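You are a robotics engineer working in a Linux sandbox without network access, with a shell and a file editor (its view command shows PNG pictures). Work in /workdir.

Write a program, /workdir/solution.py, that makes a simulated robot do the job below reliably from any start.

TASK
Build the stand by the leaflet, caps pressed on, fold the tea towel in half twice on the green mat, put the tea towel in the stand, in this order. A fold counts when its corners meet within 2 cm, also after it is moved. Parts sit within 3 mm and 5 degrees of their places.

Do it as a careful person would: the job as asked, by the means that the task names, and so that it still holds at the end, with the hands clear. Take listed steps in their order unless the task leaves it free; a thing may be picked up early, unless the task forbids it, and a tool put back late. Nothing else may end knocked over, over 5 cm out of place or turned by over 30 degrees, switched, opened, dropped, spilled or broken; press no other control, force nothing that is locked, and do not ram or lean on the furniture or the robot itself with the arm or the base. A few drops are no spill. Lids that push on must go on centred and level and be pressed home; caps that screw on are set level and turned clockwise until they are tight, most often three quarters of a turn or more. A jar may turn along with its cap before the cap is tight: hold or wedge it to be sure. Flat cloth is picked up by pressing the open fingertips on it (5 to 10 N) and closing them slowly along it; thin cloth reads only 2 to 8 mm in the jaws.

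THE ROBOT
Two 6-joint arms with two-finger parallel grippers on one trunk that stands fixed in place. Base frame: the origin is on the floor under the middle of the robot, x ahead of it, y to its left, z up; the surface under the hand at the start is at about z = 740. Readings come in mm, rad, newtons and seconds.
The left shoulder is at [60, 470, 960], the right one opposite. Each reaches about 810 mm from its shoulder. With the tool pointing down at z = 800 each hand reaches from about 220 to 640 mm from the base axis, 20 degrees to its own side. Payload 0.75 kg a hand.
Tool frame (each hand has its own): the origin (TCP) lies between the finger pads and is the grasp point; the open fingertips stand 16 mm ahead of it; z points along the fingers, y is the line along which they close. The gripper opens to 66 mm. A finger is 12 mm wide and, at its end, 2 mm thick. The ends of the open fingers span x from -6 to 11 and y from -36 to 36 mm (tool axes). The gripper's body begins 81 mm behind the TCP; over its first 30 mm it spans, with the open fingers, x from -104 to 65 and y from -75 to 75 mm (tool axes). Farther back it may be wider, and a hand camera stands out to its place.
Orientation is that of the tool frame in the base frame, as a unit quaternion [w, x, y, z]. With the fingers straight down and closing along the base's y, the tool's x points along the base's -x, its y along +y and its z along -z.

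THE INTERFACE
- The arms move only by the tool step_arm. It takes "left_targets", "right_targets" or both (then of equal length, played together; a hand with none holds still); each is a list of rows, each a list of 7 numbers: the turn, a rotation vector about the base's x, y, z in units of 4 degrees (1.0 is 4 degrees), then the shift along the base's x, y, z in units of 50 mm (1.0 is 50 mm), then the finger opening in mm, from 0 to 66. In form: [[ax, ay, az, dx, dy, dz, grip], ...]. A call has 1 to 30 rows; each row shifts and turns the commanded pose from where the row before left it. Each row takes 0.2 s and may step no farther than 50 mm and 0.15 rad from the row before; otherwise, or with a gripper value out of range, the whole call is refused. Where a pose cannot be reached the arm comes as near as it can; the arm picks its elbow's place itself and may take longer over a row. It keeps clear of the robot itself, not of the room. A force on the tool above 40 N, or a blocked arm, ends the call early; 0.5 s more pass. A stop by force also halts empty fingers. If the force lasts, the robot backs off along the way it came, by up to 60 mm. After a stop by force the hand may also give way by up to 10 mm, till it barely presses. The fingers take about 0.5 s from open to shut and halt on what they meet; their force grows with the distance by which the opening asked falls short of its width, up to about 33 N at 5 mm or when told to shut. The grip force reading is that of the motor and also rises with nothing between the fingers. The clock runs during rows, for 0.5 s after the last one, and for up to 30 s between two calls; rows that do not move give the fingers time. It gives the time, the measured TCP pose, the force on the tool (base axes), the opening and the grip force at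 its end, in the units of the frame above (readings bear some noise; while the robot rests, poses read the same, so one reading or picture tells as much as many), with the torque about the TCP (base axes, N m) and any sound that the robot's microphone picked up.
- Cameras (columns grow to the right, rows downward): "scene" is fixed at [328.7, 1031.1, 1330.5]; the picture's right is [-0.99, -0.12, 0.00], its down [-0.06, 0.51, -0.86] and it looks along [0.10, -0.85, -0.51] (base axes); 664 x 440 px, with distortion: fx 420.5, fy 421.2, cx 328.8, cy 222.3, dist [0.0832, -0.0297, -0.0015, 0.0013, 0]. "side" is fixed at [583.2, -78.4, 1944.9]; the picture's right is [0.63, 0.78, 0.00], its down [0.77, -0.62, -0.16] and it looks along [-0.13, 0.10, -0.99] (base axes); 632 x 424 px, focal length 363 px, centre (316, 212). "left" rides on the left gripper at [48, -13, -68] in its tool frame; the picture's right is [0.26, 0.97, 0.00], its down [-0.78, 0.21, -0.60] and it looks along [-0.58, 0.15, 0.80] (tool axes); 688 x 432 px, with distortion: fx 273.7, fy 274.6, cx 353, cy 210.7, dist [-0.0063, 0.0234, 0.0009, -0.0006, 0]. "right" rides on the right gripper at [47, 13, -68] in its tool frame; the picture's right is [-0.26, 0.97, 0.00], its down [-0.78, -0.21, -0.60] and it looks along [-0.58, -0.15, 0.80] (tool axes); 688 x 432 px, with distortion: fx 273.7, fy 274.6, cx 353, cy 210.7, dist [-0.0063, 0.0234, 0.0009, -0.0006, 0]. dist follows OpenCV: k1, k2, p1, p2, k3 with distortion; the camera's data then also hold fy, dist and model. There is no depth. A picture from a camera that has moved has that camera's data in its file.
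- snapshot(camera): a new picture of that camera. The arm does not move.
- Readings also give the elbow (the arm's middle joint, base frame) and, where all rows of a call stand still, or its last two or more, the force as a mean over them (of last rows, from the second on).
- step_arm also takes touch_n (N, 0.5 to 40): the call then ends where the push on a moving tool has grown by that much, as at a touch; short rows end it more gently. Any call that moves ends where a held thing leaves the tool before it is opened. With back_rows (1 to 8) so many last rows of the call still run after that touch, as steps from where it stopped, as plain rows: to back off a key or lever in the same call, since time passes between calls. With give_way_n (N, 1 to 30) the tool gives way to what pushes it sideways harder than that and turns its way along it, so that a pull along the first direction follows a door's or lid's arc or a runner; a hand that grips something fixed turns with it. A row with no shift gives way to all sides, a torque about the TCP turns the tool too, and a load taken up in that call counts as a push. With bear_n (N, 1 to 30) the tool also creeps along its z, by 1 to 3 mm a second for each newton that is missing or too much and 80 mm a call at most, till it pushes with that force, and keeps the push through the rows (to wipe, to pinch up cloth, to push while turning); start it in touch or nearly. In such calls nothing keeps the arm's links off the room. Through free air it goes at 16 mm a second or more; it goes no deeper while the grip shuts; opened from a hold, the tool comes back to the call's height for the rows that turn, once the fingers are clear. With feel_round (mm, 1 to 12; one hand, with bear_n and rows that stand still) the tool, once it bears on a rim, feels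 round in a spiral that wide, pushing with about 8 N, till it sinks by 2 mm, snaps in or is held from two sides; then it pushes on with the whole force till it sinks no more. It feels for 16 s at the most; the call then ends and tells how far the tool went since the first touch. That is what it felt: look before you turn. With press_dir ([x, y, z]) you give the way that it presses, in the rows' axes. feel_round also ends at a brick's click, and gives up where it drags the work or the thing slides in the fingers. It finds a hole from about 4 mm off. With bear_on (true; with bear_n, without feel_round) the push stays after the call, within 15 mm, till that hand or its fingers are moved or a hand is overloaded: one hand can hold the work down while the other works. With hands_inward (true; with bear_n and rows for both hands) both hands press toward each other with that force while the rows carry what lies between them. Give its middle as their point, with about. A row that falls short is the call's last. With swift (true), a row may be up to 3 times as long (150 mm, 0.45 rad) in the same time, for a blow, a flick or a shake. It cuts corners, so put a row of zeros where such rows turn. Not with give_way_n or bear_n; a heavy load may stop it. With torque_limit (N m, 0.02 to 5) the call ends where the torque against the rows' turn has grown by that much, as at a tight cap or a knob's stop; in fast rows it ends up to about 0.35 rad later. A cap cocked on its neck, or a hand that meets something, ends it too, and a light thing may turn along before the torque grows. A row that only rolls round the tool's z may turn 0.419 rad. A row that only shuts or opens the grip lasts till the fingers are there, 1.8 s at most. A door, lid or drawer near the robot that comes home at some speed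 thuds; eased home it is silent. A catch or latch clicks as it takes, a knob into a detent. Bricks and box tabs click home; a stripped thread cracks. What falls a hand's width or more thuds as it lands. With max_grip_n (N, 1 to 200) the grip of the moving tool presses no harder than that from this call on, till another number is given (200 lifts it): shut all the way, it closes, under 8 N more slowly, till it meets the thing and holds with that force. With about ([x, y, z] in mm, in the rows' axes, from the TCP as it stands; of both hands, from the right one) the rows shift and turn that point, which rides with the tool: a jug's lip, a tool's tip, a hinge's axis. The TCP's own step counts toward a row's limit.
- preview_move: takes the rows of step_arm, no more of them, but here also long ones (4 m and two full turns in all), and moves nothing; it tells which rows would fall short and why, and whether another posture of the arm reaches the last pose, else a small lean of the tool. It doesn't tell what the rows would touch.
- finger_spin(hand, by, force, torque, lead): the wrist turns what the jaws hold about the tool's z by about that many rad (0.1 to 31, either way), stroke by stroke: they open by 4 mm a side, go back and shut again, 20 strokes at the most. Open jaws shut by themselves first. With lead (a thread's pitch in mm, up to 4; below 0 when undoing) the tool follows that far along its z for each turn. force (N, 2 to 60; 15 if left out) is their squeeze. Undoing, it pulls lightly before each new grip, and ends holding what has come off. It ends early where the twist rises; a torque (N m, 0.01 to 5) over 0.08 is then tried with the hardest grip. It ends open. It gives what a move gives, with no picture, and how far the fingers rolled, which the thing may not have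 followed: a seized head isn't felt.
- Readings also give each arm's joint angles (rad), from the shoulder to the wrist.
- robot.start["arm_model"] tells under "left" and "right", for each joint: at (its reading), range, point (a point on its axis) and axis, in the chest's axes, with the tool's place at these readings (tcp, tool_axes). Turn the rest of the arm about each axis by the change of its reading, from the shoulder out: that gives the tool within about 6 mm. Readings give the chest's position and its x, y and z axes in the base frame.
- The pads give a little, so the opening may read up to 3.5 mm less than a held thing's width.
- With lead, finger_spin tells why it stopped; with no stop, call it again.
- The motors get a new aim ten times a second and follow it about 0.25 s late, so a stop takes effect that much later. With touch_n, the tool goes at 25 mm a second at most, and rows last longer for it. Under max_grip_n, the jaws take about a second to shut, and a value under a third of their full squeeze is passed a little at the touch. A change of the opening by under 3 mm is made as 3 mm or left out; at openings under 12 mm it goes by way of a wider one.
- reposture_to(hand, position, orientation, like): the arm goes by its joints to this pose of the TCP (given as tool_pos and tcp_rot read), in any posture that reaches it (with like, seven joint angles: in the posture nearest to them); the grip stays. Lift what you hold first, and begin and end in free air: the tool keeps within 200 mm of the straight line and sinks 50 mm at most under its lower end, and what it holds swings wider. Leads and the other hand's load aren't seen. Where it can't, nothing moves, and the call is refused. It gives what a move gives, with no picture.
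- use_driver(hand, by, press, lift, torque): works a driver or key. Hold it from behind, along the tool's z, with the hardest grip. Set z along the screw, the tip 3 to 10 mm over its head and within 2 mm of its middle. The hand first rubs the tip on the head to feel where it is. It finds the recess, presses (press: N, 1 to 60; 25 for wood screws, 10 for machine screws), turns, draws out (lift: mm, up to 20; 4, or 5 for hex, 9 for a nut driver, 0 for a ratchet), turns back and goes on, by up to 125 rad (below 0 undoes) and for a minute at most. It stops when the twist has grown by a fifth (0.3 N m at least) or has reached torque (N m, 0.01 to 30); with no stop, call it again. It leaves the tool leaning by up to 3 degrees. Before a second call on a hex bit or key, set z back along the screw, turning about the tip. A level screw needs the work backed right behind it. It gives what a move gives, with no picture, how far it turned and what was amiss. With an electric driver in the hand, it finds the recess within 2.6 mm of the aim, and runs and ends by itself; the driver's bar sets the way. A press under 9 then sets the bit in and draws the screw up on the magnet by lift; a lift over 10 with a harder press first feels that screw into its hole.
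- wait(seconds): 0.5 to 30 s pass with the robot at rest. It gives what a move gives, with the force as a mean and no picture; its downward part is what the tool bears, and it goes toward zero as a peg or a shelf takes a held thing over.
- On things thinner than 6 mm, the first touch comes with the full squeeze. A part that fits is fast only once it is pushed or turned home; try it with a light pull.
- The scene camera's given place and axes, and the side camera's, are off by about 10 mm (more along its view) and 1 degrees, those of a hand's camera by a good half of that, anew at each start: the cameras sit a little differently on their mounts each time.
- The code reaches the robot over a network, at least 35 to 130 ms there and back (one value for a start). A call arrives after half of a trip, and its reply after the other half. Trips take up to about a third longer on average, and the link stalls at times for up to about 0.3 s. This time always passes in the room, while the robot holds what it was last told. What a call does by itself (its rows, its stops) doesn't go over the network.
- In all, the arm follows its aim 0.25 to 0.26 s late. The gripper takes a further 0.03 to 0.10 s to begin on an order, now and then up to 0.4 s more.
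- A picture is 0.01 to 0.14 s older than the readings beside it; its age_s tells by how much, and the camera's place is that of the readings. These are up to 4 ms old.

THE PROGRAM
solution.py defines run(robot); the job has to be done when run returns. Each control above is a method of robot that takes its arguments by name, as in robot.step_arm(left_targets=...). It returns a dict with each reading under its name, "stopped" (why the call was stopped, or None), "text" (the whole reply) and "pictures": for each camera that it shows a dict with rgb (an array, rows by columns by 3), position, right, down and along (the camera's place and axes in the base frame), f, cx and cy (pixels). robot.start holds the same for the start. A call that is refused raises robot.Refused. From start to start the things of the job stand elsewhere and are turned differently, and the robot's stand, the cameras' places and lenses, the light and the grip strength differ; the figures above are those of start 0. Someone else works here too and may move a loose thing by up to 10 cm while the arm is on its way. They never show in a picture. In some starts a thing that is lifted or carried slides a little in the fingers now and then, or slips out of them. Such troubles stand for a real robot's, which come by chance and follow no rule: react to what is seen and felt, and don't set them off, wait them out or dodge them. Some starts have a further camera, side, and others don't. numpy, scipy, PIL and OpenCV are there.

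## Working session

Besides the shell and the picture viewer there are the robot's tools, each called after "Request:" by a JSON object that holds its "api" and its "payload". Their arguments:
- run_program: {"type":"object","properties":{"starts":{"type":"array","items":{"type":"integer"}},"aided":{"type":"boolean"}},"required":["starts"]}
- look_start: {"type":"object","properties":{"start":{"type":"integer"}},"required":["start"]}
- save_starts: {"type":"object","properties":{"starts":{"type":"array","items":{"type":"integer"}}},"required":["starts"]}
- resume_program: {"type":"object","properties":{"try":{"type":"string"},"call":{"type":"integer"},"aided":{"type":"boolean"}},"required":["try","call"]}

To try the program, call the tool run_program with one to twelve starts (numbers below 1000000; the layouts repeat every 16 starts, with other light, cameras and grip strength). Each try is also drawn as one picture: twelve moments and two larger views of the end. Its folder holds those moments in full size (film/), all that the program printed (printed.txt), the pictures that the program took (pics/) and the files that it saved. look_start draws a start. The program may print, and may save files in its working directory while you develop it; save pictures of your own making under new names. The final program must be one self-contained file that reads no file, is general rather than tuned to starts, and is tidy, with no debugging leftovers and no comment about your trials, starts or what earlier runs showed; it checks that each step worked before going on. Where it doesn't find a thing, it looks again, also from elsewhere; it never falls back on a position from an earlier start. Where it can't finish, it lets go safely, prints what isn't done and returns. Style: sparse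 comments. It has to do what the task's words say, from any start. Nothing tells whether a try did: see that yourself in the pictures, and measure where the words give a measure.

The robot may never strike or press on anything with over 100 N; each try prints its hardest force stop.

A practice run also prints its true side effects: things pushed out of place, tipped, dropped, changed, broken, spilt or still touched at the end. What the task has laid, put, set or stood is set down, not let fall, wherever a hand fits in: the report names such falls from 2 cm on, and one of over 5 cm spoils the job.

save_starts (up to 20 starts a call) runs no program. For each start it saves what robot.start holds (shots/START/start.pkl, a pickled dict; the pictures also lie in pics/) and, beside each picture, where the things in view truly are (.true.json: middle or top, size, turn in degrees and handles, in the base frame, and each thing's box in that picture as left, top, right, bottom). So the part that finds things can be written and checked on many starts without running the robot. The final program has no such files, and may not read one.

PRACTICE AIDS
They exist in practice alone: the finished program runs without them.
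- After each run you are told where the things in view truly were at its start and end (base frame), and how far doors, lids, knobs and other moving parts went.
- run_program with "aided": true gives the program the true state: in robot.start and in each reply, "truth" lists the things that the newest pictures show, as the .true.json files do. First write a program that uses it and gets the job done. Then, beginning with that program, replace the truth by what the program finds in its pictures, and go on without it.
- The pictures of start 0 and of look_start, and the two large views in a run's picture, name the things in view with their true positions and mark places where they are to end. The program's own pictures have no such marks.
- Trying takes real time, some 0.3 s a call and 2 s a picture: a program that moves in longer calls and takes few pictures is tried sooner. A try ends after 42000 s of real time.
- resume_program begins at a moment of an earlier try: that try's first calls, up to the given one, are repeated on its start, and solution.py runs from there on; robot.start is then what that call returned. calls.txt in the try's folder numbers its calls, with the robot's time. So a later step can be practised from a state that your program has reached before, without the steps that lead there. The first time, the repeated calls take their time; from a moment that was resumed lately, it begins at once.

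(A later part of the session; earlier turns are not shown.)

Request:
{"api": "run_program", "payload": {"starts": [0,3,4,6,9,14,16,21,23,26,28,31], "aided": true}}

```text
start 0: the program ran to its end; ended at 438 s after 293 calls; force stops 0; side effects: none; picture: runs/157_start0/film.png
truly, at the start (base frame, mm): stand middle [499.0, -344.0, 779.0], turned -98.0 degrees; long slat middle [328.0, 432.0, 754.0], turned -87.0 degrees; long slat middle [371.0, 435.0, 754.0], turned -87.0 degrees; long slat middle [414.0, 437.0, 754.0], turned -87.0 degrees; long slat middle [457.0, 440.0, 754.0], turned -87.0 degrees; short slat middle [497.0, 482.0, 754.0], turned -87.0 degrees; short slat middle [540.0, 484.0, 754.0], turned -87.0 degrees; short slat middle [583.0, 486.0, 754.0], turned -87.0 degrees; short slat middle [628.0, 520.0, 754.0], turned 86.0 degrees; price board middle [499.0, -344.0, 778.0], turned -98.0 degrees; dowel cap middle [514.0, 295.0, 758.0], turned -160.0 degrees; dowel cap middle [628.0, 310.0, 758.0], turned -46.0 degrees; tea towel middle [433.0, 32.0, 741.0], its own corners [[327.0, 261.0, 741.0], [262.0, -134.0, 733.0], [532.0, -190.0, 741.0], [599.0, 205.0, 741.0]], 100% lying open; green mat top [485.0, 30.0, 740.0], turned -90.0 degrees; stand top [499.0, -344.0, 752.0], turned -98.0 degrees
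truly, at the end (base frame, mm): stand middle [499.0, -344.0, 779.0], turned -98.0 degrees; long slat middle [328.0, 432.0, 754.0], turned -87.0 degrees; long slat middle [371.0, 435.0, 754.0], turned -87.0 degrees; long slat middle [414.0, 437.0, 754.0], turned -87.0 degrees; long slat middle [457.0, 440.0, 754.0], turned -87.0 degrees; short slat middle [497.0, 482.0, 754.0], turned -87.0 degrees; short slat middle [540.0, 484.0, 754.0], turned -87.0 degrees; short slat middle [583.0, 486.0, 754.0], turned -87.0 degrees; short slat middle [628.0, 520.0, 754.0], turned 86.0 degrees; price board middle [472.0, -534.0, 766.0], turned 173.0 degrees; dowel cap middle [514.0, 295.0, 758.0], turned -160.0 degrees; dowel cap middle [628.0, 310.0, 758.0], turned -46.0 degrees; tea towel middle [391.0, 17.0, 745.0], its own corners [[451.0, 111.0, 741.0], [450.0, 111.0, 749.0], [459.0, 112.0, 745.0], [449.0, 110.0, 743.0]], 27% lying open; green mat top [485.0, 30.0, 740.0], turned -90.0 degrees; stand leaflet middle [787.0, 54.0, 873.0], turned -96.0 degrees; slat board middle [478.0, 441.0, 744.0], turned -87.0 degrees

start 3: the program ran to its end; ended at 527 s after 364 calls; force stops 0; side effects: none; picture: runs/157_start3/film.png
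truly, at the start (base frame, mm): stand middle [405.0, -316.0, 779.0], turned -94.0 degrees; long slat middle [285.0, 445.0, 754.0], turned -90.0 degrees; long slat middle [328.0, 445.0, 754.0], turned -90.0 degrees; long slat middle [371.0, 445.0, 754.0], turned -90.0 degrees; long slat middle [413.0, 445.0, 754.0], turned -90.0 degrees; short slat middle [456.0, 485.0, 754.0], turned -90.0 degrees; short slat middle [499.0, 485.0, 754.0], turned -90.0 degrees; short slat middle [542.0, 485.0, 754.0], turned -90.0 degrees; short slat middle [621.0, 513.0, 751.0], turned -103.0 degrees; price board middle [405.0, -316.0, 778.0], turned -94.0 degrees; dowel cap middle [459.0, 288.0, 758.0], turned 162.0 degrees; dowel cap middle [674.0, 352.0, 749.0], turned -136.0 degrees; tea towel middle [377.0, 69.0, 740.0], its own corners [[295.0, 304.0, 760.0], [210.0, -77.0, 705.0], [453.0, -162.0, 741.0], [559.0, 224.0, 741.0]], 100% lying open; green mat top [435.0, 30.0, 740.0], turned -90.0 degrees; stand top [405.0, -316.0, 752.0], turned -94.0 degrees; slat board middle [435.0, 445.0, 744.0], turned -90.0 degrees
truly, at the end (base frame, mm): stand middle [405.0, -316.0, 779.0], turned -94.0 degrees; long slat middle [285.0, 445.0, 754.0], turned -90.0 degrees; long slat middle [328.0, 445.0, 754.0], turned -90.0 degrees; long slat middle [371.0, 445.0, 754.0], turned -90.0 degrees; long slat middle [413.0, 445.0, 754.0], turned -90.0 degrees; short slat middle [456.0, 485.0, 754.0], turned -90.0 degrees; short slat middle [499.0, 485.0, 754.0], turned -90.0 degrees; short slat middle [542.0, 485.0, 754.0], turned -90.0 degrees; short slat middle [621.0, 513.0, 751.0], turned -103.0 degrees; price board middle [393.0, -507.0, 766.0], turned 176.0 degrees; dowel cap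 middle [459.0, 288.0, 758.0], turned 162.0 degrees; dowel cap middle [674.0, 352.0, 749.0], turned -136.0 degrees; tea towel middle [369.0, 49.0, 745.0], its own corners [[423.0, 147.0, 741.0], [440.0, 132.0, 752.0], [443.0, 142.0, 745.0], [429.0, 148.0, 742.0]], 28% lying open; green mat top [435.0, 30.0, 740.0], turned -90.0 degrees; stand top [405.0, -316.0, 752.0], turned -94.0 degrees; stand leaflet middle [751.0, 12.0, 873.0], turned -85.0 degrees

start 4: the program ran to its end; ended at 465 s after 313 calls; force stops 0; side effects: none; picture: runs/157_start4/film.png
truly, at the start (base frame, mm): stand middle [430.0, -313.0, 779.0], turned -94.0 degrees; long slat middle [283.0, 462.0, 754.0], turned -87.0 degrees; long slat middle [326.0, 464.0, 754.0], turned -87.0 degrees; long slat middle [368.0, 467.0, 754.0], turned -87.0 degrees; long slat middle [411.0, 469.0, 754.0], turned -87.0 degrees; short slat middle [452.0, 511.0, 754.0], turned -87.0 degrees; short slat middle [494.0, 514.0, 754.0], turned -87.0 degrees; short slat middle [537.0, 516.0, 754.0], turned -87.0 degrees; short slat middle [580.0, 518.0, 754.0], turned -87.0 degrees; price board middle [430.0, -313.0, 778.0], turned -94.0 degrees; dowel cap middle [518.0, 356.0, 758.0], turned 86.0 degrees; dowel cap middle [741.0, 383.0, 749.0], turned -113.0 degrees; tea towel middle [420.0, 69.0, 741.0], its own corners [[259.0, 263.0, 741.0], [296.0, -135.0, 741.0], [572.0, -121.0, 741.0], [535.0, 279.0, 741.0]], 100% lying open; green mat top [435.0, 30.0, 740.0], turned -90.0 degrees; stand top [430.0, -313.0, 752.0], turned -94.0 degrees; slat board middle [433.0, 470.0, 744.0], turned -87.0 degrees
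truly, at the end (base frame, mm): stand middle [430.0, -313.0, 779.0], turned -94.0 degrees; long slat middle [283.0, 462.0, 754.0], turned -87.0 degrees; long slat middle [326.0, 464.0, 754.0], turned -87.0 degrees; long slat middle [368.0, 467.0, 754.0], turned -87.0 degrees; long slat middle [411.0, 469.0, 754.0], turned -87.0 degrees; short slat middle [452.0, 511.0, 754.0], turned -87.0 degrees; short slat middle [494.0, 514.0, 754.0], turned -87.0 degrees; short slat middle [537.0, 516.0, 754.0], turned -87.0 degrees; short slat middle [580.0, 518.0, 754.0], turned -87.0 degrees; price board middle [415.0, -502.0, 766.0], turned 175.0 degrees; dowel cap middle [518.0, 356.0, 758.0], turned 86.0 degrees; dowel cap middle [741.0, 383.0, 749.0], turned -113.0 degrees; tea towel middle [368.0, 58.0, 746.0], its own corners [[430.0, 155.0, 741.0], [433.0, 150.0, 746.0], [435.0, 153.0, 745.0], [430.0, 151.0, 743.0]], 26% lying open; green mat top [435.0, 30.0, 740.0], turned -90.0 degrees; stand top [430.0, -313.0, 752.0], turned -94.0 degrees; stand leaflet middle [741.0, 30.0, 873.0], turned -78.0 degrees

start 6: the program ran to its end; ended at 506 s after 359 calls; force stops 0; side effects: none; picture: runs/157_start6/film.png
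truly, at the start (base frame, mm): stand middle [431.0, -323.0, 779.0], turned -76.0 degrees; long slat middle [296.0, 456.0, 754.0], turned -89.0 degrees; long slat middle [339.0, 457.0, 754.0], turned -89.0 degrees; long slat middle [382.0, 378.0, 754.0], turned 90.0 degrees; long slat middle [424.0, 458.0, 754.0], turned -89.0 degrees; short slat middle [467.0, 499.0, 754.0], turned -89.0 degrees; short slat middle [513.0, 545.0, 754.0], turned 90.0 degrees; short slat middle [552.0, 500.0, 754.0], turned -89.0 degrees; short slat middle [674.0, 524.0, 745.0], turned 80.0 degrees; price board middle [431.0, -323.0, 778.0], turned -76.0 degrees; dowel cap middle [503.0, 283.0, 751.0], turned 13.0 degrees; dowel cap middle [606.0, 349.0, 758.0], turned -93.0 degrees; tea towel middle [361.0, 25.0, 740.0], its own corners [[247.0, 251.0, 741.0], [213.0, -147.0, 708.0], [467.0, -194.0, 741.0], [520.0, 204.0, 741.0]], 100% lying open; green mat top [435.0, 30.0, 740.0], turned -90.0 degrees; stand top [431.0, -323.0, 752.0], turned -76.0 degrees
truly, at the end (base frame, mm): stand middle [431.0, -323.0, 779.0], turned -76.0 degrees; long slat middle [296.0, 456.0, 754.0], turned -89.0 degrees; long slat middle [339.0, 457.0, 754.0], turned -89.0 degrees; long slat middle [382.0, 378.0, 754.0], turned 90.0 degrees; long slat middle [424.0, 458.0, 754.0], turned -89.0 degrees; short slat middle [467.0, 499.0, 754.0], turned -89.0 degrees; short slat middle [513.0, 545.0, 754.0], turned 90.0 degrees; short slat middle [552.0, 500.0, 754.0], turned -89.0 degrees; short slat middle [674.0, 524.0, 745.0], turned 80.0 degrees; price board middle [472.0, -510.0, 766.0], turned -166.0 degrees; dowel cap middle [503.0, 283.0, 751.0], turned 13.0 degrees; dowel cap middle [606.0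, 349.0, 758.0], turned -93.0 degrees; tea towel middle [382.0, 42.0, 745.0], its own corners [[446.0, 139.0, 741.0], [448.0, 126.0, 751.0], [450.0, 137.0, 745.0], [448.0, 138.0, 742.0]], 27% lying open; green mat top [435.0, 30.0, 740.0], turned -90.0 degrees; stand top [431.0, -323.0, 752.0], turned -76.0 degrees; stand leaflet middle [740.0, 9.0, 873.0], turned -83.0 degrees

start 9: the program ran to its end; ended at 414 s after 282 calls; force stops 0; side effects: none; picture: runs/157_start9/film.png
truly, at the start (base frame, mm): stand middle [501.0, -383.0, 779.0], turned -77.0 degrees; long slat middle [338.0, 394.0, 754.0], turned -93.0 degrees; long slat middle [381.0, 392.0, 754.0], turned -93.0 degrees; long slat middle [423.0, 390.0, 754.0], turned -93.0 degrees; long slat middle [466.0, 388.0, 754.0], turned -93.0 degrees; short slat middle [511.0, 426.0, 754.0], turned -93.0 degrees; short slat middle [754.0, 363.0, 745.0], turned 103.0 degrees; short slat middle [596.0, 421.0, 754.0], turned -93.0 degrees; short slat middle [639.0, 419.0, 754.0], turned -93.0 degrees; price board middle [501.0, -383.0, 778.0], turned -77.0 degrees; dowel cap middle [548.0, 357.0, 758.0], turned 177.0 degrees; dowel cap middle [642.0, 241.0, 758.0], turned -170.0 degrees; tea towel middle [525.0, -4.0, 741.0], its own corners [[364.0, 190.0, 741.0], [401.0, -208.0, 741.0], [677.0, -194.0, 741.0], [640.0, 206.0, 741.0]], 100% lying open; green mat top [485.0, -20.0, 740.0], turned -90.0 degrees; stand top [501.0, -383.0, 752.0], turned -77.0 degrees; slat board middle [488.0, 387.0, 744.0], turned -93.0 degrees
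truly, at the end (base frame, mm): stand middle [501.0, -383.0, 779.0], turned -77.0 degrees; long slat middle [338.0, 394.0, 754.0], turned -93.0 degrees; long slat middle [381.0, 392.0, 754.0], turned -93.0 degrees; long slat middle [423.0, 390.0, 754.0], turned -93.0 degrees; long slat middle [466.0, 388.0, 754.0], turned -93.0 degrees; short slat middle [511.0, 426.0, 754.0], turned -93.0 degrees; short slat middle [754.0, 363.0, 745.0], turned 103.0 degrees; short slat middle [596.0, 421.0, 754.0], turned -93.0 degrees; short slat middle [639.0, 419.0, 754.0], turned -93.0 degrees; price board middle [543.0, -570.0, 766.0], turned -167.0 degrees; dowel cap middle [548.0, 357.0, 758.0], turned 177.0 degrees; dowel cap middle [642.0, 241.0, 758.0], turned -170.0 degrees; tea towel middle [403.0, -10.0, 745.0], its own corners [[461.0, 90.0, 741.0], [458.0, 83.0, 751.0], [468.0, 88.0, 745.0], [465.0, 84.0, 743.0]], 26% lying open; green mat top [485.0, -20.0, 740.0], turned -90.0 degrees; stand top [501.0, -383.0, 752.0], turned -77.0 degrees; stand leaflet middle [788.0, -10.0, 873.0], turned -93.0 degrees

start 14: the program ran to its end; ended at 431 s after 295 calls; force stops 0; side effects: none; picture: runs/157_start14/film.png
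truly, at the start (base frame, mm): stand middle [426.0, -362.0, 779.0], turned -79.0 degrees; long slat middle [308.0, 405.0, 755.0], turned -89.0 degrees; long slat middle [351.0, 406.0, 754.0], turned -90.0 degrees; long slat middle [394.0, 351.0, 754.0], turned -89.0 degrees; long slat middle [436.0, 406.0, 754.0], turned -90.0 degrees; short slat middle [479.0, 447.0, 754.0], turned -90.0 degrees; short slat middle [521.0, 447.0, 754.0], turned -90.0 degrees; short slat middle [564.0, 448.0, 754.0], turned -90.0 degrees; short slat middle [603.0, 493.0, 754.0], turned -91.0 degrees; price board middle [426.0, -362.0, 778.0], turned -79.0 degrees; dowel cap middle [503.0, 300.0, 758.0], turned 128.0 degrees; dowel cap middle [581.0, 303.0, 758.0], turned -156.0 degrees; tea towel middle [418.0, 38.0, 741.0], its own corners [[313.0, 266.0, 750.0], [246.0, -128.0, 741.0], [517.0, -184.0, 741.0], [583.0, 211.0, 741.0]], 100% lying open; green mat top [435.0, -20.0, 740.0], turned -90.0 degrees; stand top [426.0, -362.0, 752.0], turned -79.0 degrees; slat board middle [458.0, 407.0, 744.0], turned -90.0 degrees
truly, at the end (base frame, mm): stand middle [426.0, -362.0, 779.0], turned -79.0 degrees; long slat middle [308.0, 405.0, 754.0], turned -89.0 degrees; long slat middle [351.0, 406.0, 754.0], turned -90.0 degrees; long slat middle [392.0, 366.0, 754.0], turned -89.0 degrees; long slat middle [436.0, 406.0, 754.0], turned -90.0 degrees; short slat middle [479.0, 447.0, 754.0], turned -90.0 degrees; short slat middle [521.0, 447.0, 754.0], turned -90.0 degrees; short slat middle [564.0, 448.0, 754.0], turned -90.0 degrees; short slat middle [603.0, 493.0, 754.0], turned -91.0 degrees; price board middle [461.0, -549.0, 766.0], turned -170.0 degrees; dowel cap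 middle [503.0, 300.0, 758.0], turned 128.0 degrees; dowel cap middle [581.0, 303.0, 758.0], turned -156.0 degrees; tea towel middle [367.0, 13.0, 745.0], its own corners [[425.0, 109.0, 741.0], [431.0, 104.0, 750.0], [435.0, 111.0, 744.0], [429.0, 105.0, 742.0]], 28% lying open; green mat top [435.0, -20.0, 740.0], turned -90.0 degrees; stand top [426.0, -362.0, 752.0], turned -79.0 degrees; stand leaflet middle [755.0, -7.0, 873.0], turned -98.0 degrees

start 16: the program ran to its end; ended at 495 s after 341 calls; force stops 0; side effects: none; picture: runs/157_start16/film.png
truly, at the start (base frame, mm): stand middle [499.0, -344.0, 779.0], turned -98.0 degrees; long slat middle [328.0, 432.0, 754.0], turned -87.0 degrees; long slat middle [371.0, 435.0, 754.0], turned -87.0 degrees; long slat middle [414.0, 437.0, 754.0], turned -87.0 degrees; long slat middle [457.0, 440.0, 754.0], turned -87.0 degrees; short slat middle [497.0, 482.0, 754.0], turned -87.0 degrees; short slat middle [540.0, 484.0, 754.0], turned -87.0 degrees; short slat middle [583.0, 486.0, 754.0], turned -87.0 degrees; short slat middle [628.0, 520.0, 754.0], turned 86.0 degrees; price board middle [499.0, -344.0, 778.0], turned -98.0 degrees; dowel cap middle [514.0, 295.0, 758.0], turned -160.0 degrees; dowel cap middle [628.0, 310.0, 758.0], turned -46.0 degrees; tea towel middle [433.0, 32.0, 741.0], its own corners [[327.0, 261.0, 741.0], [262.0, -134.0, 733.0], [532.0, -190.0, 741.0], [599.0, 205.0, 741.0]], 100% lying open; green mat top [485.0, 30.0, 740.0], turned -90.0 degrees; stand top [499.0, -344.0, 752.0], turned -98.0 degrees
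truly, at the end (base frame, mm): stand middle [499.0, -344.0, 779.0], turned -98.0 degrees; long slat middle [328.0, 432.0, 754.0], turned -87.0 degrees; long slat middle [371.0, 435.0, 754.0], turned -87.0 degrees; long slat middle [414.0, 437.0, 754.0], turned -87.0 degrees; long slat middle [457.0, 440.0, 754.0], turned -87.0 degrees; short slat middle [497.0, 482.0, 754.0], turned -87.0 degrees; short slat middle [540.0, 484.0, 754.0], turned -87.0 degrees; short slat middle [583.0, 486.0, 754.0], turned -87.0 degrees; short slat middle [628.0, 520.0, 754.0], turned 86.0 degrees; price board middle [473.0, -533.0, 766.0], turned 172.0 degrees; dowel cap middle [514.0, 295.0, 758.0], turned -160.0 degrees; dowel cap middle [628.0, 310.0, 758.0], turned -46.0 degrees; tea towel middle [391.0, 29.0, 745.0], its own corners [[445.0, 125.0, 741.0], [454.0, 114.0, 752.0], [465.0, 119.0, 744.0], [457.0, 124.0, 741.0]], 28% lying open; green mat top [485.0, 30.0, 740.0], turned -90.0 degrees; stand top [499.0, -344.0, 752.0], turned -98.0 degrees; stand leaflet middle [787.0, 54.0, 873.0], turned -96.0 degrees

start 21: the program ran to its end; ended at 539 s after 351 calls; force stops 0; side effects: none; picture: runs/157_start21/film.png
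truly, at the start (base frame, mm): stand middle [500.0, -488.0, 779.0], turned -97.0 degrees; long slat middle [338.0, 315.0, 754.0], turned -89.0 degrees; long slat middle [380.0, 316.0, 754.0], turned -89.0 degrees; long slat middle [423.0, 316.0, 754.0], turned -89.0 degrees; long slat middle [466.0, 317.0, 754.0], turned -89.0 degrees; short slat middle [508.0, 357.0, 754.0], turned -89.0 degrees; short slat middle [551.0, 358.0, 754.0], turned -89.0 degrees; short slat middle [594.0, 358.0, 754.0], turned -89.0 degrees; short slat middle [723.0, 323.0, 751.0], turned 159.0 degrees; price board middle [500.0, -488.0, 778.0], turned -97.0 degrees; dowel cap middle [534.0, 192.0, 758.0], turned -89.0 degrees; dowel cap middle [708.0, 175.0, 749.0], turned 138.0 degrees; tea towel middle [446.0, -78.0, 741.0], its own corners [[371.0, 160.0, 753.0], [257.0, -220.0, 727.0], [515.0, -311.0, 741.0], [633.0, 72.0, 741.0]], 100% lying open; green mat top [485.0, -120.0, 740.0], turned -90.0 degrees; stand top [500.0, -488.0, 752.0], turned -97.0 degrees; slat board middle [488.0, 317.0, 744.0], turned -89.0 degrees
truly, at the end (base frame, mm): stand middle [500.0, -488.0, 779.0], turned -97.0 degrees; long slat middle [338.0, 315.0, 754.0], turned -89.0 degrees; long slat middle [380.0, 316.0, 754.0], turned -89.0 degrees; long slat middle [423.0, 316.0, 754.0], turned -89.0 degrees; long slat middle [466.0, 317.0, 754.0], turned -89.0 degrees; short slat middle [508.0, 357.0, 754.0], turned -89.0 degrees; short slat middle [551.0, 358.0, 754.0], turned -89.0 degrees; short slat middle [594.0, 358.0, 754.0], turned -89.0 degrees; short slat middle [723.0, 323.0, 751.0], turned 159.0 degrees; price board middle [474.0, -678.0, 766.0], turned 173.0 degrees; dowel cap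 middle [534.0, 192.0, 758.0], turned -89.0 degrees; dowel cap middle [708.0, 175.0, 749.0], turned 138.0 degrees; tea towel middle [390.0, -97.0, 746.0], its own corners [[447.0, 4.0, 741.0], [441.0, -4.0, 749.0], [454.0, 0.0, 744.0], [450.0, 2.0, 742.0]], 27% lying open; green mat top [485.0, -120.0, 740.0], turned -90.0 degrees; stand top [500.0, -488.0, 752.0], turned -97.0 degrees; slat board middle [488.0, 317.0, 744.0], turned -89.0 degrees

start 23: the program ran to its end; ended at 494 s after 332 calls; force stops 0; side effects: none; picture: runs/157_start23/film.png
truly, at the start (base frame, mm): stand middle [449.0, -460.0, 779.0], turned -70.0 degrees; long slat middle [282.0, 308.0, 754.0], turned -89.0 degrees; long slat middle [325.0, 309.0, 754.0], turned -89.0 degrees; long slat middle [368.0, 309.0, 754.0], turned -89.0 degrees; long slat middle [411.0, 310.0, 754.0], turned -89.0 degrees; short slat middle [453.0, 350.0, 754.0], turned -89.0 degrees; short slat middle [496.0, 351.0, 754.0], turned -89.0 degrees; short slat middle [539.0, 351.0, 754.0], turned -89.0 degrees; short slat middle [745.0, 324.0, 745.0], turned -96.0 degrees; price board middle [449.0, -460.0, 778.0], turned -70.0 degrees; dowel cap middle [508.0, 181.0, 758.0], turned -2.0 degrees; dowel cap middle [688.0, 157.0, 749.0], turned 123.0 degrees; tea towel middle [411.0, -118.0, 741.0], its own corners [[320.0, 117.0, 741.0], [229.0, -273.0, 741.0], [496.0, -346.0, 741.0], [588.0, 44.0, 741.0]], 100% lying open; green mat top [435.0, -120.0, 740.0], turned -90.0 degrees; stand top [449.0, -460.0, 752.0], turned -70.0 degrees; slat board middle [432.0, 310.0, 744.0], turned -89.0 degrees
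truly, at the end (base frame, mm): stand middle [449.0, -460.0, 779.0], turned -70.0 degrees; long slat middle [282.0, 308.0, 754.0], turned -89.0 degrees; long slat middle [325.0, 309.0, 754.0], turned -89.0 degrees; long slat middle [368.0, 309.0, 754.0], turned -89.0 degrees; long slat middle [411.0, 310.0, 754.0], turned -89.0 degrees; short slat middle [453.0, 350.0, 754.0], turned -89.0 degrees; short slat middle [496.0, 351.0, 754.0], turned -89.0 degrees; short slat middle [539.0, 351.0, 754.0], turned -89.0 degrees; short slat middle [745.0, 324.0, 745.0], turned -96.0 degrees; price board middle [511.0, -639.0, 766.0], turned 20.0 degrees; dowel cap middle [508.0, 181.0, 758.0], turned -2.0 degrees; dowel cap middle [688.0, 157.0, 749.0], turned 123.0 degrees; tea towel middle [378.0, -91.0, 746.0], its own corners [[430.0, 12.0, 741.0], [430.0, 2.0, 751.0], [443.0, 2.0, 745.0], [433.0, 9.0, 743.0]], 26% lying open; green mat top [435.0, -120.0, 740.0], turned -90.0 degrees; stand top [449.0, -460.0, 752.0], turned -70.0 degrees; slat board middle [432.0, 310.0, 744.0], turned -89.0 degrees

start 26: the program ran to its end; ended at 458 s after 324 calls; force stops 0; side effects: none; picture: runs/157_start26/film.png
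truly, at the start (base frame, mm): stand middle [441.0, -409.0, 779.0], turned -89.0 degrees; long slat middle [285.0, 395.0, 754.0], turned -90.0 degrees; long slat middle [328.0, 395.0, 754.0], turned -90.0 degrees; long slat middle [370.0, 395.0, 754.0], turned -90.0 degrees; long slat middle [413.0, 395.0, 754.0], turned -90.0 degrees; short slat middle [456.0, 435.0, 754.0], turned -90.0 degrees; short slat middle [499.0, 435.0, 754.0], turned -90.0 degrees; short slat middle [630.0, 238.0, 753.0], turned -7.0 degrees; short slat middle [728.0, 476.0, 745.0], turned -80.0 degrees; price board middle [441.0, -409.0, 778.0], turned -89.0 degrees; dowel cap middle [480.0, 270.0, 758.0], turned -90.0 degrees; dowel cap middle [655.0, 334.0, 749.0], turned 128.0 degrees; tea towel middle [415.0, -22.0, 741.0], its own corners [[251.0, 170.0, 741.0], [294.0, -228.0, 741.0], [570.0, -210.0, 741.0], [527.0, 190.0, 741.0]], 100% lying open; green mat top [435.0, -20.0, 740.0], turned -90.0 degrees; stand top [441.0, -409.0, 752.0], turned -89.0 degrees; stand leaflet middle [725.0, -42.0, 873.0], turned -87.0 degrees
truly, at the end (base frame, mm): stand middle [441.0, -409.0, 779.0], turned -89.0 degrees; long slat middle [285.0, 395.0, 754.0], turned -90.0 degrees; long slat middle [328.0, 395.0, 754.0], turned -90.0 degrees; long slat middle [370.0, 395.0, 754.0], turned -90.0 degrees; long slat middle [413.0, 395.0, 754.0], turned -90.0 degrees; short slat middle [456.0, 435.0, 754.0], turned -90.0 degrees; short slat middle [499.0, 435.0, 754.0], turned -90.0 degrees; short slat middle [630.0, 238.0, 753.0], turned -7.0 degrees; short slat middle [728.0, 476.0, 745.0], turned -80.0 degrees; price board middle [444.0, -598.0, 766.0], turned -179.0 degrees; dowel cap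 middle [480.0, 270.0, 758.0], turned -90.0 degrees; dowel cap middle [655.0, 334.0, 749.0], turned 128.0 degrees; tea towel middle [370.0, -3.0, 746.0], its own corners [[424.0, 98.0, 741.0], [423.0, 87.0, 753.0], [428.0, 96.0, 748.0], [427.0, 96.0, 742.0]], 26% lying open; green mat top [435.0, -20.0, 740.0], turned -90.0 degrees; stand top [441.0, -409.0, 752.0], turned -89.0 degrees; stand leaflet middle [725.0, -42.0, 873.0], turned -87.0 degrees

start 28: the program ran to its end; ended at 424 s after 285 calls; force stops 0; side effects: none; picture: runs/157_start28/film.png
truly, at the start (base frame, mm): stand middle [481.0, -457.0, 779.0], turned -79.0 degrees; long slat middle [315.0, 302.0, 745.0], turned 96.0 degrees; long slat middle [391.0, 348.0, 754.0], turned -82.0 degrees; long slat middle [434.0, 354.0, 754.0], turned -82.0 degrees; long slat middle [476.0, 360.0, 754.0], turned -82.0 degrees; short slat middle [513.0, 406.0, 754.0], turned -82.0 degrees; short slat middle [555.0, 412.0, 754.0], turned -82.0 degrees; short slat middle [597.0, 418.0, 754.0], turned -82.0 degrees; short slat middle [680.0, 393.0, 751.0], turned -69.0 degrees; price board middle [481.0, -457.0, 778.0], turned -79.0 degrees; dowel cap middle [575.0, 238.0, 758.0], turned -51.0 degrees; dowel cap middle [651.0, 239.0, 758.0], turned 46.0 degrees; tea towel middle [481.0, -37.0, 741.0], its own corners [[408.0, 201.0, 757.0], [288.0, -178.0, 741.0], [550.0, -270.0, 741.0], [668.0, 111.0, 741.0]], 100% lying open; green mat top [485.0, -70.0, 740.0], turned -90.0 degrees; stand top [481.0, -457.0, 752.0], turned -79.0 degrees; slat board middle [497.0, 363.0, 744.0], turned -82.0 degrees
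truly, at the end (base frame, mm): stand middle [481.0, -457.0, 779.0], turned -79.0 degrees; long slat middle [315.0, 302.0, 745.0], turned 96.0 degrees; long slat middle [391.0, 348.0, 754.0], turned -82.0 degrees; long slat middle [434.0, 354.0, 754.0], turned -82.0 degrees; long slat middle [476.0, 360.0, 754.0], turned -82.0 degrees; short slat middle [513.0, 406.0, 754.0], turned -82.0 degrees; short slat middle [555.0, 412.0, 754.0], turned -82.0 degrees; short slat middle [597.0, 418.0, 754.0], turned -82.0 degrees; short slat middle [680.0, 393.0, 751.0], turned -69.0 degrees; price board middle [515.0, -643.0, 766.0], turned -170.0 degrees; dowel cap middle [575.0, 238.0, 758.0], turned -51.0 degrees; dowel cap middle [651.0, 239.0, 758.0], turned 46.0 degrees; tea towel middle [393.0, -64.0, 746.0], its own corners [[451.0, 38.0, 741.0], [448.0, 28.0, 751.0], [456.0, 34.0, 747.0], [450.0, 35.0, 743.0]], 26% lying open; green mat top [485.0, -70.0, 740.0], turned -90.0 degrees; stand top [481.0, -457.0, 752.0], turned -79.0 degrees; slat board middle [497.0, 363.0, 744.0], turned -82.0 degrees

start 31: the program ran to its end; ended at 442 s after 283 calls; force stops 0; side effects: none; picture: runs/157_start31/film.png
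truly, at the start (base frame, mm): stand middle [499.0, -368.0, 779.0], turned -113.0 degrees; long slat middle [344.0, 441.0, 754.0], turned -88.0 degrees; long slat middle [387.0, 443.0, 754.0], turned -88.0 degrees; long slat middle [429.0, 444.0, 754.0], turned -88.0 degrees; long slat middle [472.0, 445.0, 754.0], turned -88.0 degrees; short slat middle [514.0, 486.0, 754.0], turned -88.0 degrees; short slat middle [557.0, 487.0, 754.0], turned -88.0 degrees; short slat middle [604.0, 345.0, 754.0], turned -86.0 degrees; short slat middle [642.0, 490.0, 754.0], turned -88.0 degrees; price board middle [499.0, -368.0, 778.0], turned -113.0 degrees; dowel cap middle [540.0, 296.0, 758.0], turned -163.0 degrees; dowel cap middle [734.0, 379.0, 749.0], turned -129.0 degrees; tea towel middle [481.0, -11.0, 741.0], its own corners [[366.0, 214.0, 741.0], [316.0, -185.0, 741.0], [590.0, -229.0, 741.0], [640.0, 169.0, 741.0]], 100% lying open; green mat top [485.0, 30.0, 740.0], turned -90.0 degrees; stand top [499.0, -368.0, 752.0], turned -113.0 degrees; slat board middle [494.0, 446.0, 744.0], turned -88.0 degrees
truly, at the end (base frame, mm): stand middle [499.0, -368.0, 779.0], turned -113.0 degrees; long slat middle [344.0, 441.0, 754.0], turned -88.0 degrees; long slat middle [387.0, 443.0, 754.0], turned -88.0 degrees; long slat middle [429.0, 444.0, 754.0], turned -88.0 degrees; long slat middle [472.0, 445.0, 754.0], turned -88.0 degrees; short slat middle [514.0, 486.0, 754.0], turned -88.0 degrees; short slat middle [557.0, 487.0, 754.0], turned -88.0 degrees; short slat middle [604.0, 345.0, 754.0], turned -86.0 degrees; short slat middle [642.0, 490.0, 754.0], turned -88.0 degrees; price board middle [424.0, -544.0, 766.0], turned 157.0 degrees; dowel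 cap middle [540.0, 296.0, 758.0], turned -163.0 degrees; dowel cap middle [734.0, 379.0, 749.0], turned -129.0 degrees; tea towel middle [393.0, 33.0, 746.0], its own corners [[460.0, 127.0, 741.0], [460.0, 122.0, 751.0], [467.0, 125.0, 744.0], [459.0, 121.0, 743.0]], 26% lying open; green mat top [485.0, 30.0, 740.0], turned -90.0 degrees; stand top [499.0, -368.0, 752.0], turned -113.0 degrees; stand leaflet middle [805.0, 39.0, 873.0], turned -83.0 degrees
```

```bash
cd /workdir/dev; python3 t142.py left 157 | cut -c1-230; grep -a -h "^PIN " ../runs/157_*/log.txt | head -24 | cut -c1-60
```

```text
rt0  [16 m0|0,-4,-9,-19] <-3 z1.2> [10 m2|1,-3,-6,-9] <-3 z1.1> [-0 m5|4,3,5,4]
t14  [18 m0|0,-4,0,-18] <-3 z0.9> [12 m4|2,-2,2,-9] <-2 z0.4> [4 m8|8,4,10,3]
t16  [28 m0|0,-3,-9,-31] <-2 z1.0> [20 m4|1,-0,-6,-23] <-3 z1.1> [16 m6|3,2,-3,-16] <-3 z0.6> [6 m6|5,4,-1,-6]
t21  [26 m0|0,-5,-9,-28] <-3 z2.9> [18 m2|1,-3,-6,-19] <-3 z2.2> [12 m7|6,2,-1,-10] <-1 z1.5> [10 m10|9,6,3,-5] <-3 z1.4> [6 m14|14,12,10,6]
t23  [24 m0|0,-4,-14,-28] <-2 z2.2> [18 m4|3,-1,-9,-18] <-3 z1.6> [14 m7|8,5,-4,-11] <-1 z1.2> [10 m13|15,12,4,0] <-2 z1.2> [6 m20|21,18,11,11]
t26  [26 m0|0,-6,-9,-31] <-1 z0.5> [18 m2|1,-3,-6,-22] <-2 z0.2> [12 m4|4,-0,-2,-14] <-2 z-0.2> [12 m8|8,5,3,-9] <-1 z0.0> [6 m17|16,14,14,5]
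t28  [22 m0|0,-4,-9,-24] <-2 z0.9> [12 m-0|-0,-3,-7,-15] <-2 z0.7> [6 m5|5,2,1,-5]
rt3  [26 m0|0,1,-5,-33] <-2 z-0.4> [28 m1|1,2,-7,-32] <-1 z0.3> [18 m1|2,3,-4,-22] <-3 z0.4> [14 m2|3,4,-3,-16] <-3 z0.2> [12 m3|4,5,-2,-13] <-3 z0.4> [12 m3|5,6,-1,-11]
t31  [18 m0|0,-7,-6,-20] <-3 z1.3> [10 m3|3,-4,-1,-10] <-5 z1.5> [2 m3|4,-2,2,-1]
rt4  [24 m0|0,-5,-9,-27] <-2 z1.6> [14 m1|-0,-5,-7,-17] <-2 z1.1> [10 m1|-0,-5,-7,-12] <-3 z0.7> [2 m3|3,-1,1,-2]
rt6  [30 m0|0,-3,-5,-34] <-1 z1.0> [32 m-0|-1,-4,-6,-36] <-2 z1.4> [24 m0|0,-3,-6,-28] <-1 z1.5> [22 m2|0,-1,-5,-22] <-2 z1.2> [18 m2|0,-1,-2,-20] <-1 z1.5> [12 m4|3,1,-1,-12] <-3 z1.4> [12 m5|3,2,1,-10]
rt9  [14 m0|0,-6,-6,-17] <-3 z1.8> [6 m-2|-0,-6,-2,-10] <-2 z1.5> [2 m2|3,-3,1,-4]
PIN -5.5 24.0 10 1.3 [-22.55  -7.6    2.73]
PIN -6.5 24.0 10 1.3 [-21.47  -6.04   2.34]
PIN -17.5 38.0 24 1.3 [-22.38 -17.79   2.53]
PIN -9.5 38.0 24 1.3 [-22.43 -10.16   2.51]
PIN -5.5 38.0 24 1.3 [-23.04  -6.54   1.97]
PIN -14.5 38.0 24 1.3 [-15.5  -15.13   9.21]
PIN -6.5 38.0 24 1.3 [-14.53  -6.1    8.  ]
PIN -5 34.5 24 1.3 [-13.87  -4.69   6.23]
PIN -13.5 38.0 24 1.3 [-15.08 -12.86   8.33]
PIN -7.5 38.0 24 1.3 [-14.81  -7.93   6.86]
PIN -5 35.5 24 1.3 [-14.49  -6.44   5.4 ]
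PIN -15.5 38.0 24 1.3 [-22.99 -13.92   1.79]
PIN -7.5 38.0 24 1.3 [-21.28  -6.82   1.82]
PIN -5 34.5 24 1.3 [-21.26  -4.52   1.23]
PIN -10.5 38.0 24 1.3 [-14.08  -9.45   4.29]
PIN -16.5 24.0 10 1.3 [-22.09 -16.79   1.87]
PIN -7.5 24.0 10 1.3 [-22.25  -8.75   2.07]
PIN -5 22.5 10 1.3 [-22.37  -6.05   1.87]
PIN -5 20.5 10 1.3 [-21.51  -5.34   1.77]
PIN -6.5 38.0 24 1.3 [-21.51  -6.2    2.77]
PIN -12.5 24.0 10 1.3 [-22.55 -11.45   2.59]
PIN -5 21.5 10 1.3 [-22.16  -6.11   2.61]
PIN -20.5 24.0 10 1.3 [-21.28 -20.69   3.1 ]
PIN -13.5 24.0 10 1.3 [-20.88 -12.4    2.72]
```

```bash
cd /workdir && python3 - <<'E'
exec(open('dev/ed.py').read())
between('src/h_towel.py','    def even_out(self, arm):','    def drag(self','''    def even_out(self, arm):
        """Brings the folded towel's top layer up to the edges of those under it."""
        corner, short, ledge = self.measure_layers(arm, self.folded @ frame([*FOLDED, 0]))
        stowed = corner[2, 3] > BASE

        def room():
            x, y, _ = apply(inverse(self.stand), corner[:3, 3]) * stowed
            return {'end': x > -99, 'side': y < 76}

        for allowed in (10.5, 12.5):
            if ledge > allowed and room()['side']:
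                self.jog(arm, corner @ frame([0, -short - 2 * JOG_INSET, 0], rz(-np.pi / 2)), ledge + 4, 4)
                corner, short, ledge = self.measure_layers(arm, corner)
        for _ in range(4):
            # Where much of the lower layers is bare they would buckle against the stop, so it stands on them.
            if short > 15:
                self.jog(arm, corner @ frame([0, 7 - short, 2]), 14, 1.3)
                corner, short, ledge = self.measure_layers(arm, corner)
        for allowed in (5, 7.5, 11.5):
            if short > allowed and room()['end']:
                self.jog(arm, corner, min(short, 15) + (9 if stowed else 7), 4)
                if stowed:
                    peek(self, 'uncombed')  #dev
                    self.comb(arm, corner)
                corner, short, ledge = self.measure_layers(arm, corner)
        if short > (16 if room()['end'] else 10) or ledge > 17:
            raise Trouble('the corners of the towel do not meet')

''')
E
python3 dev/build.py dev/devtools.py dev/e64.py
```

```text
(no output)
```

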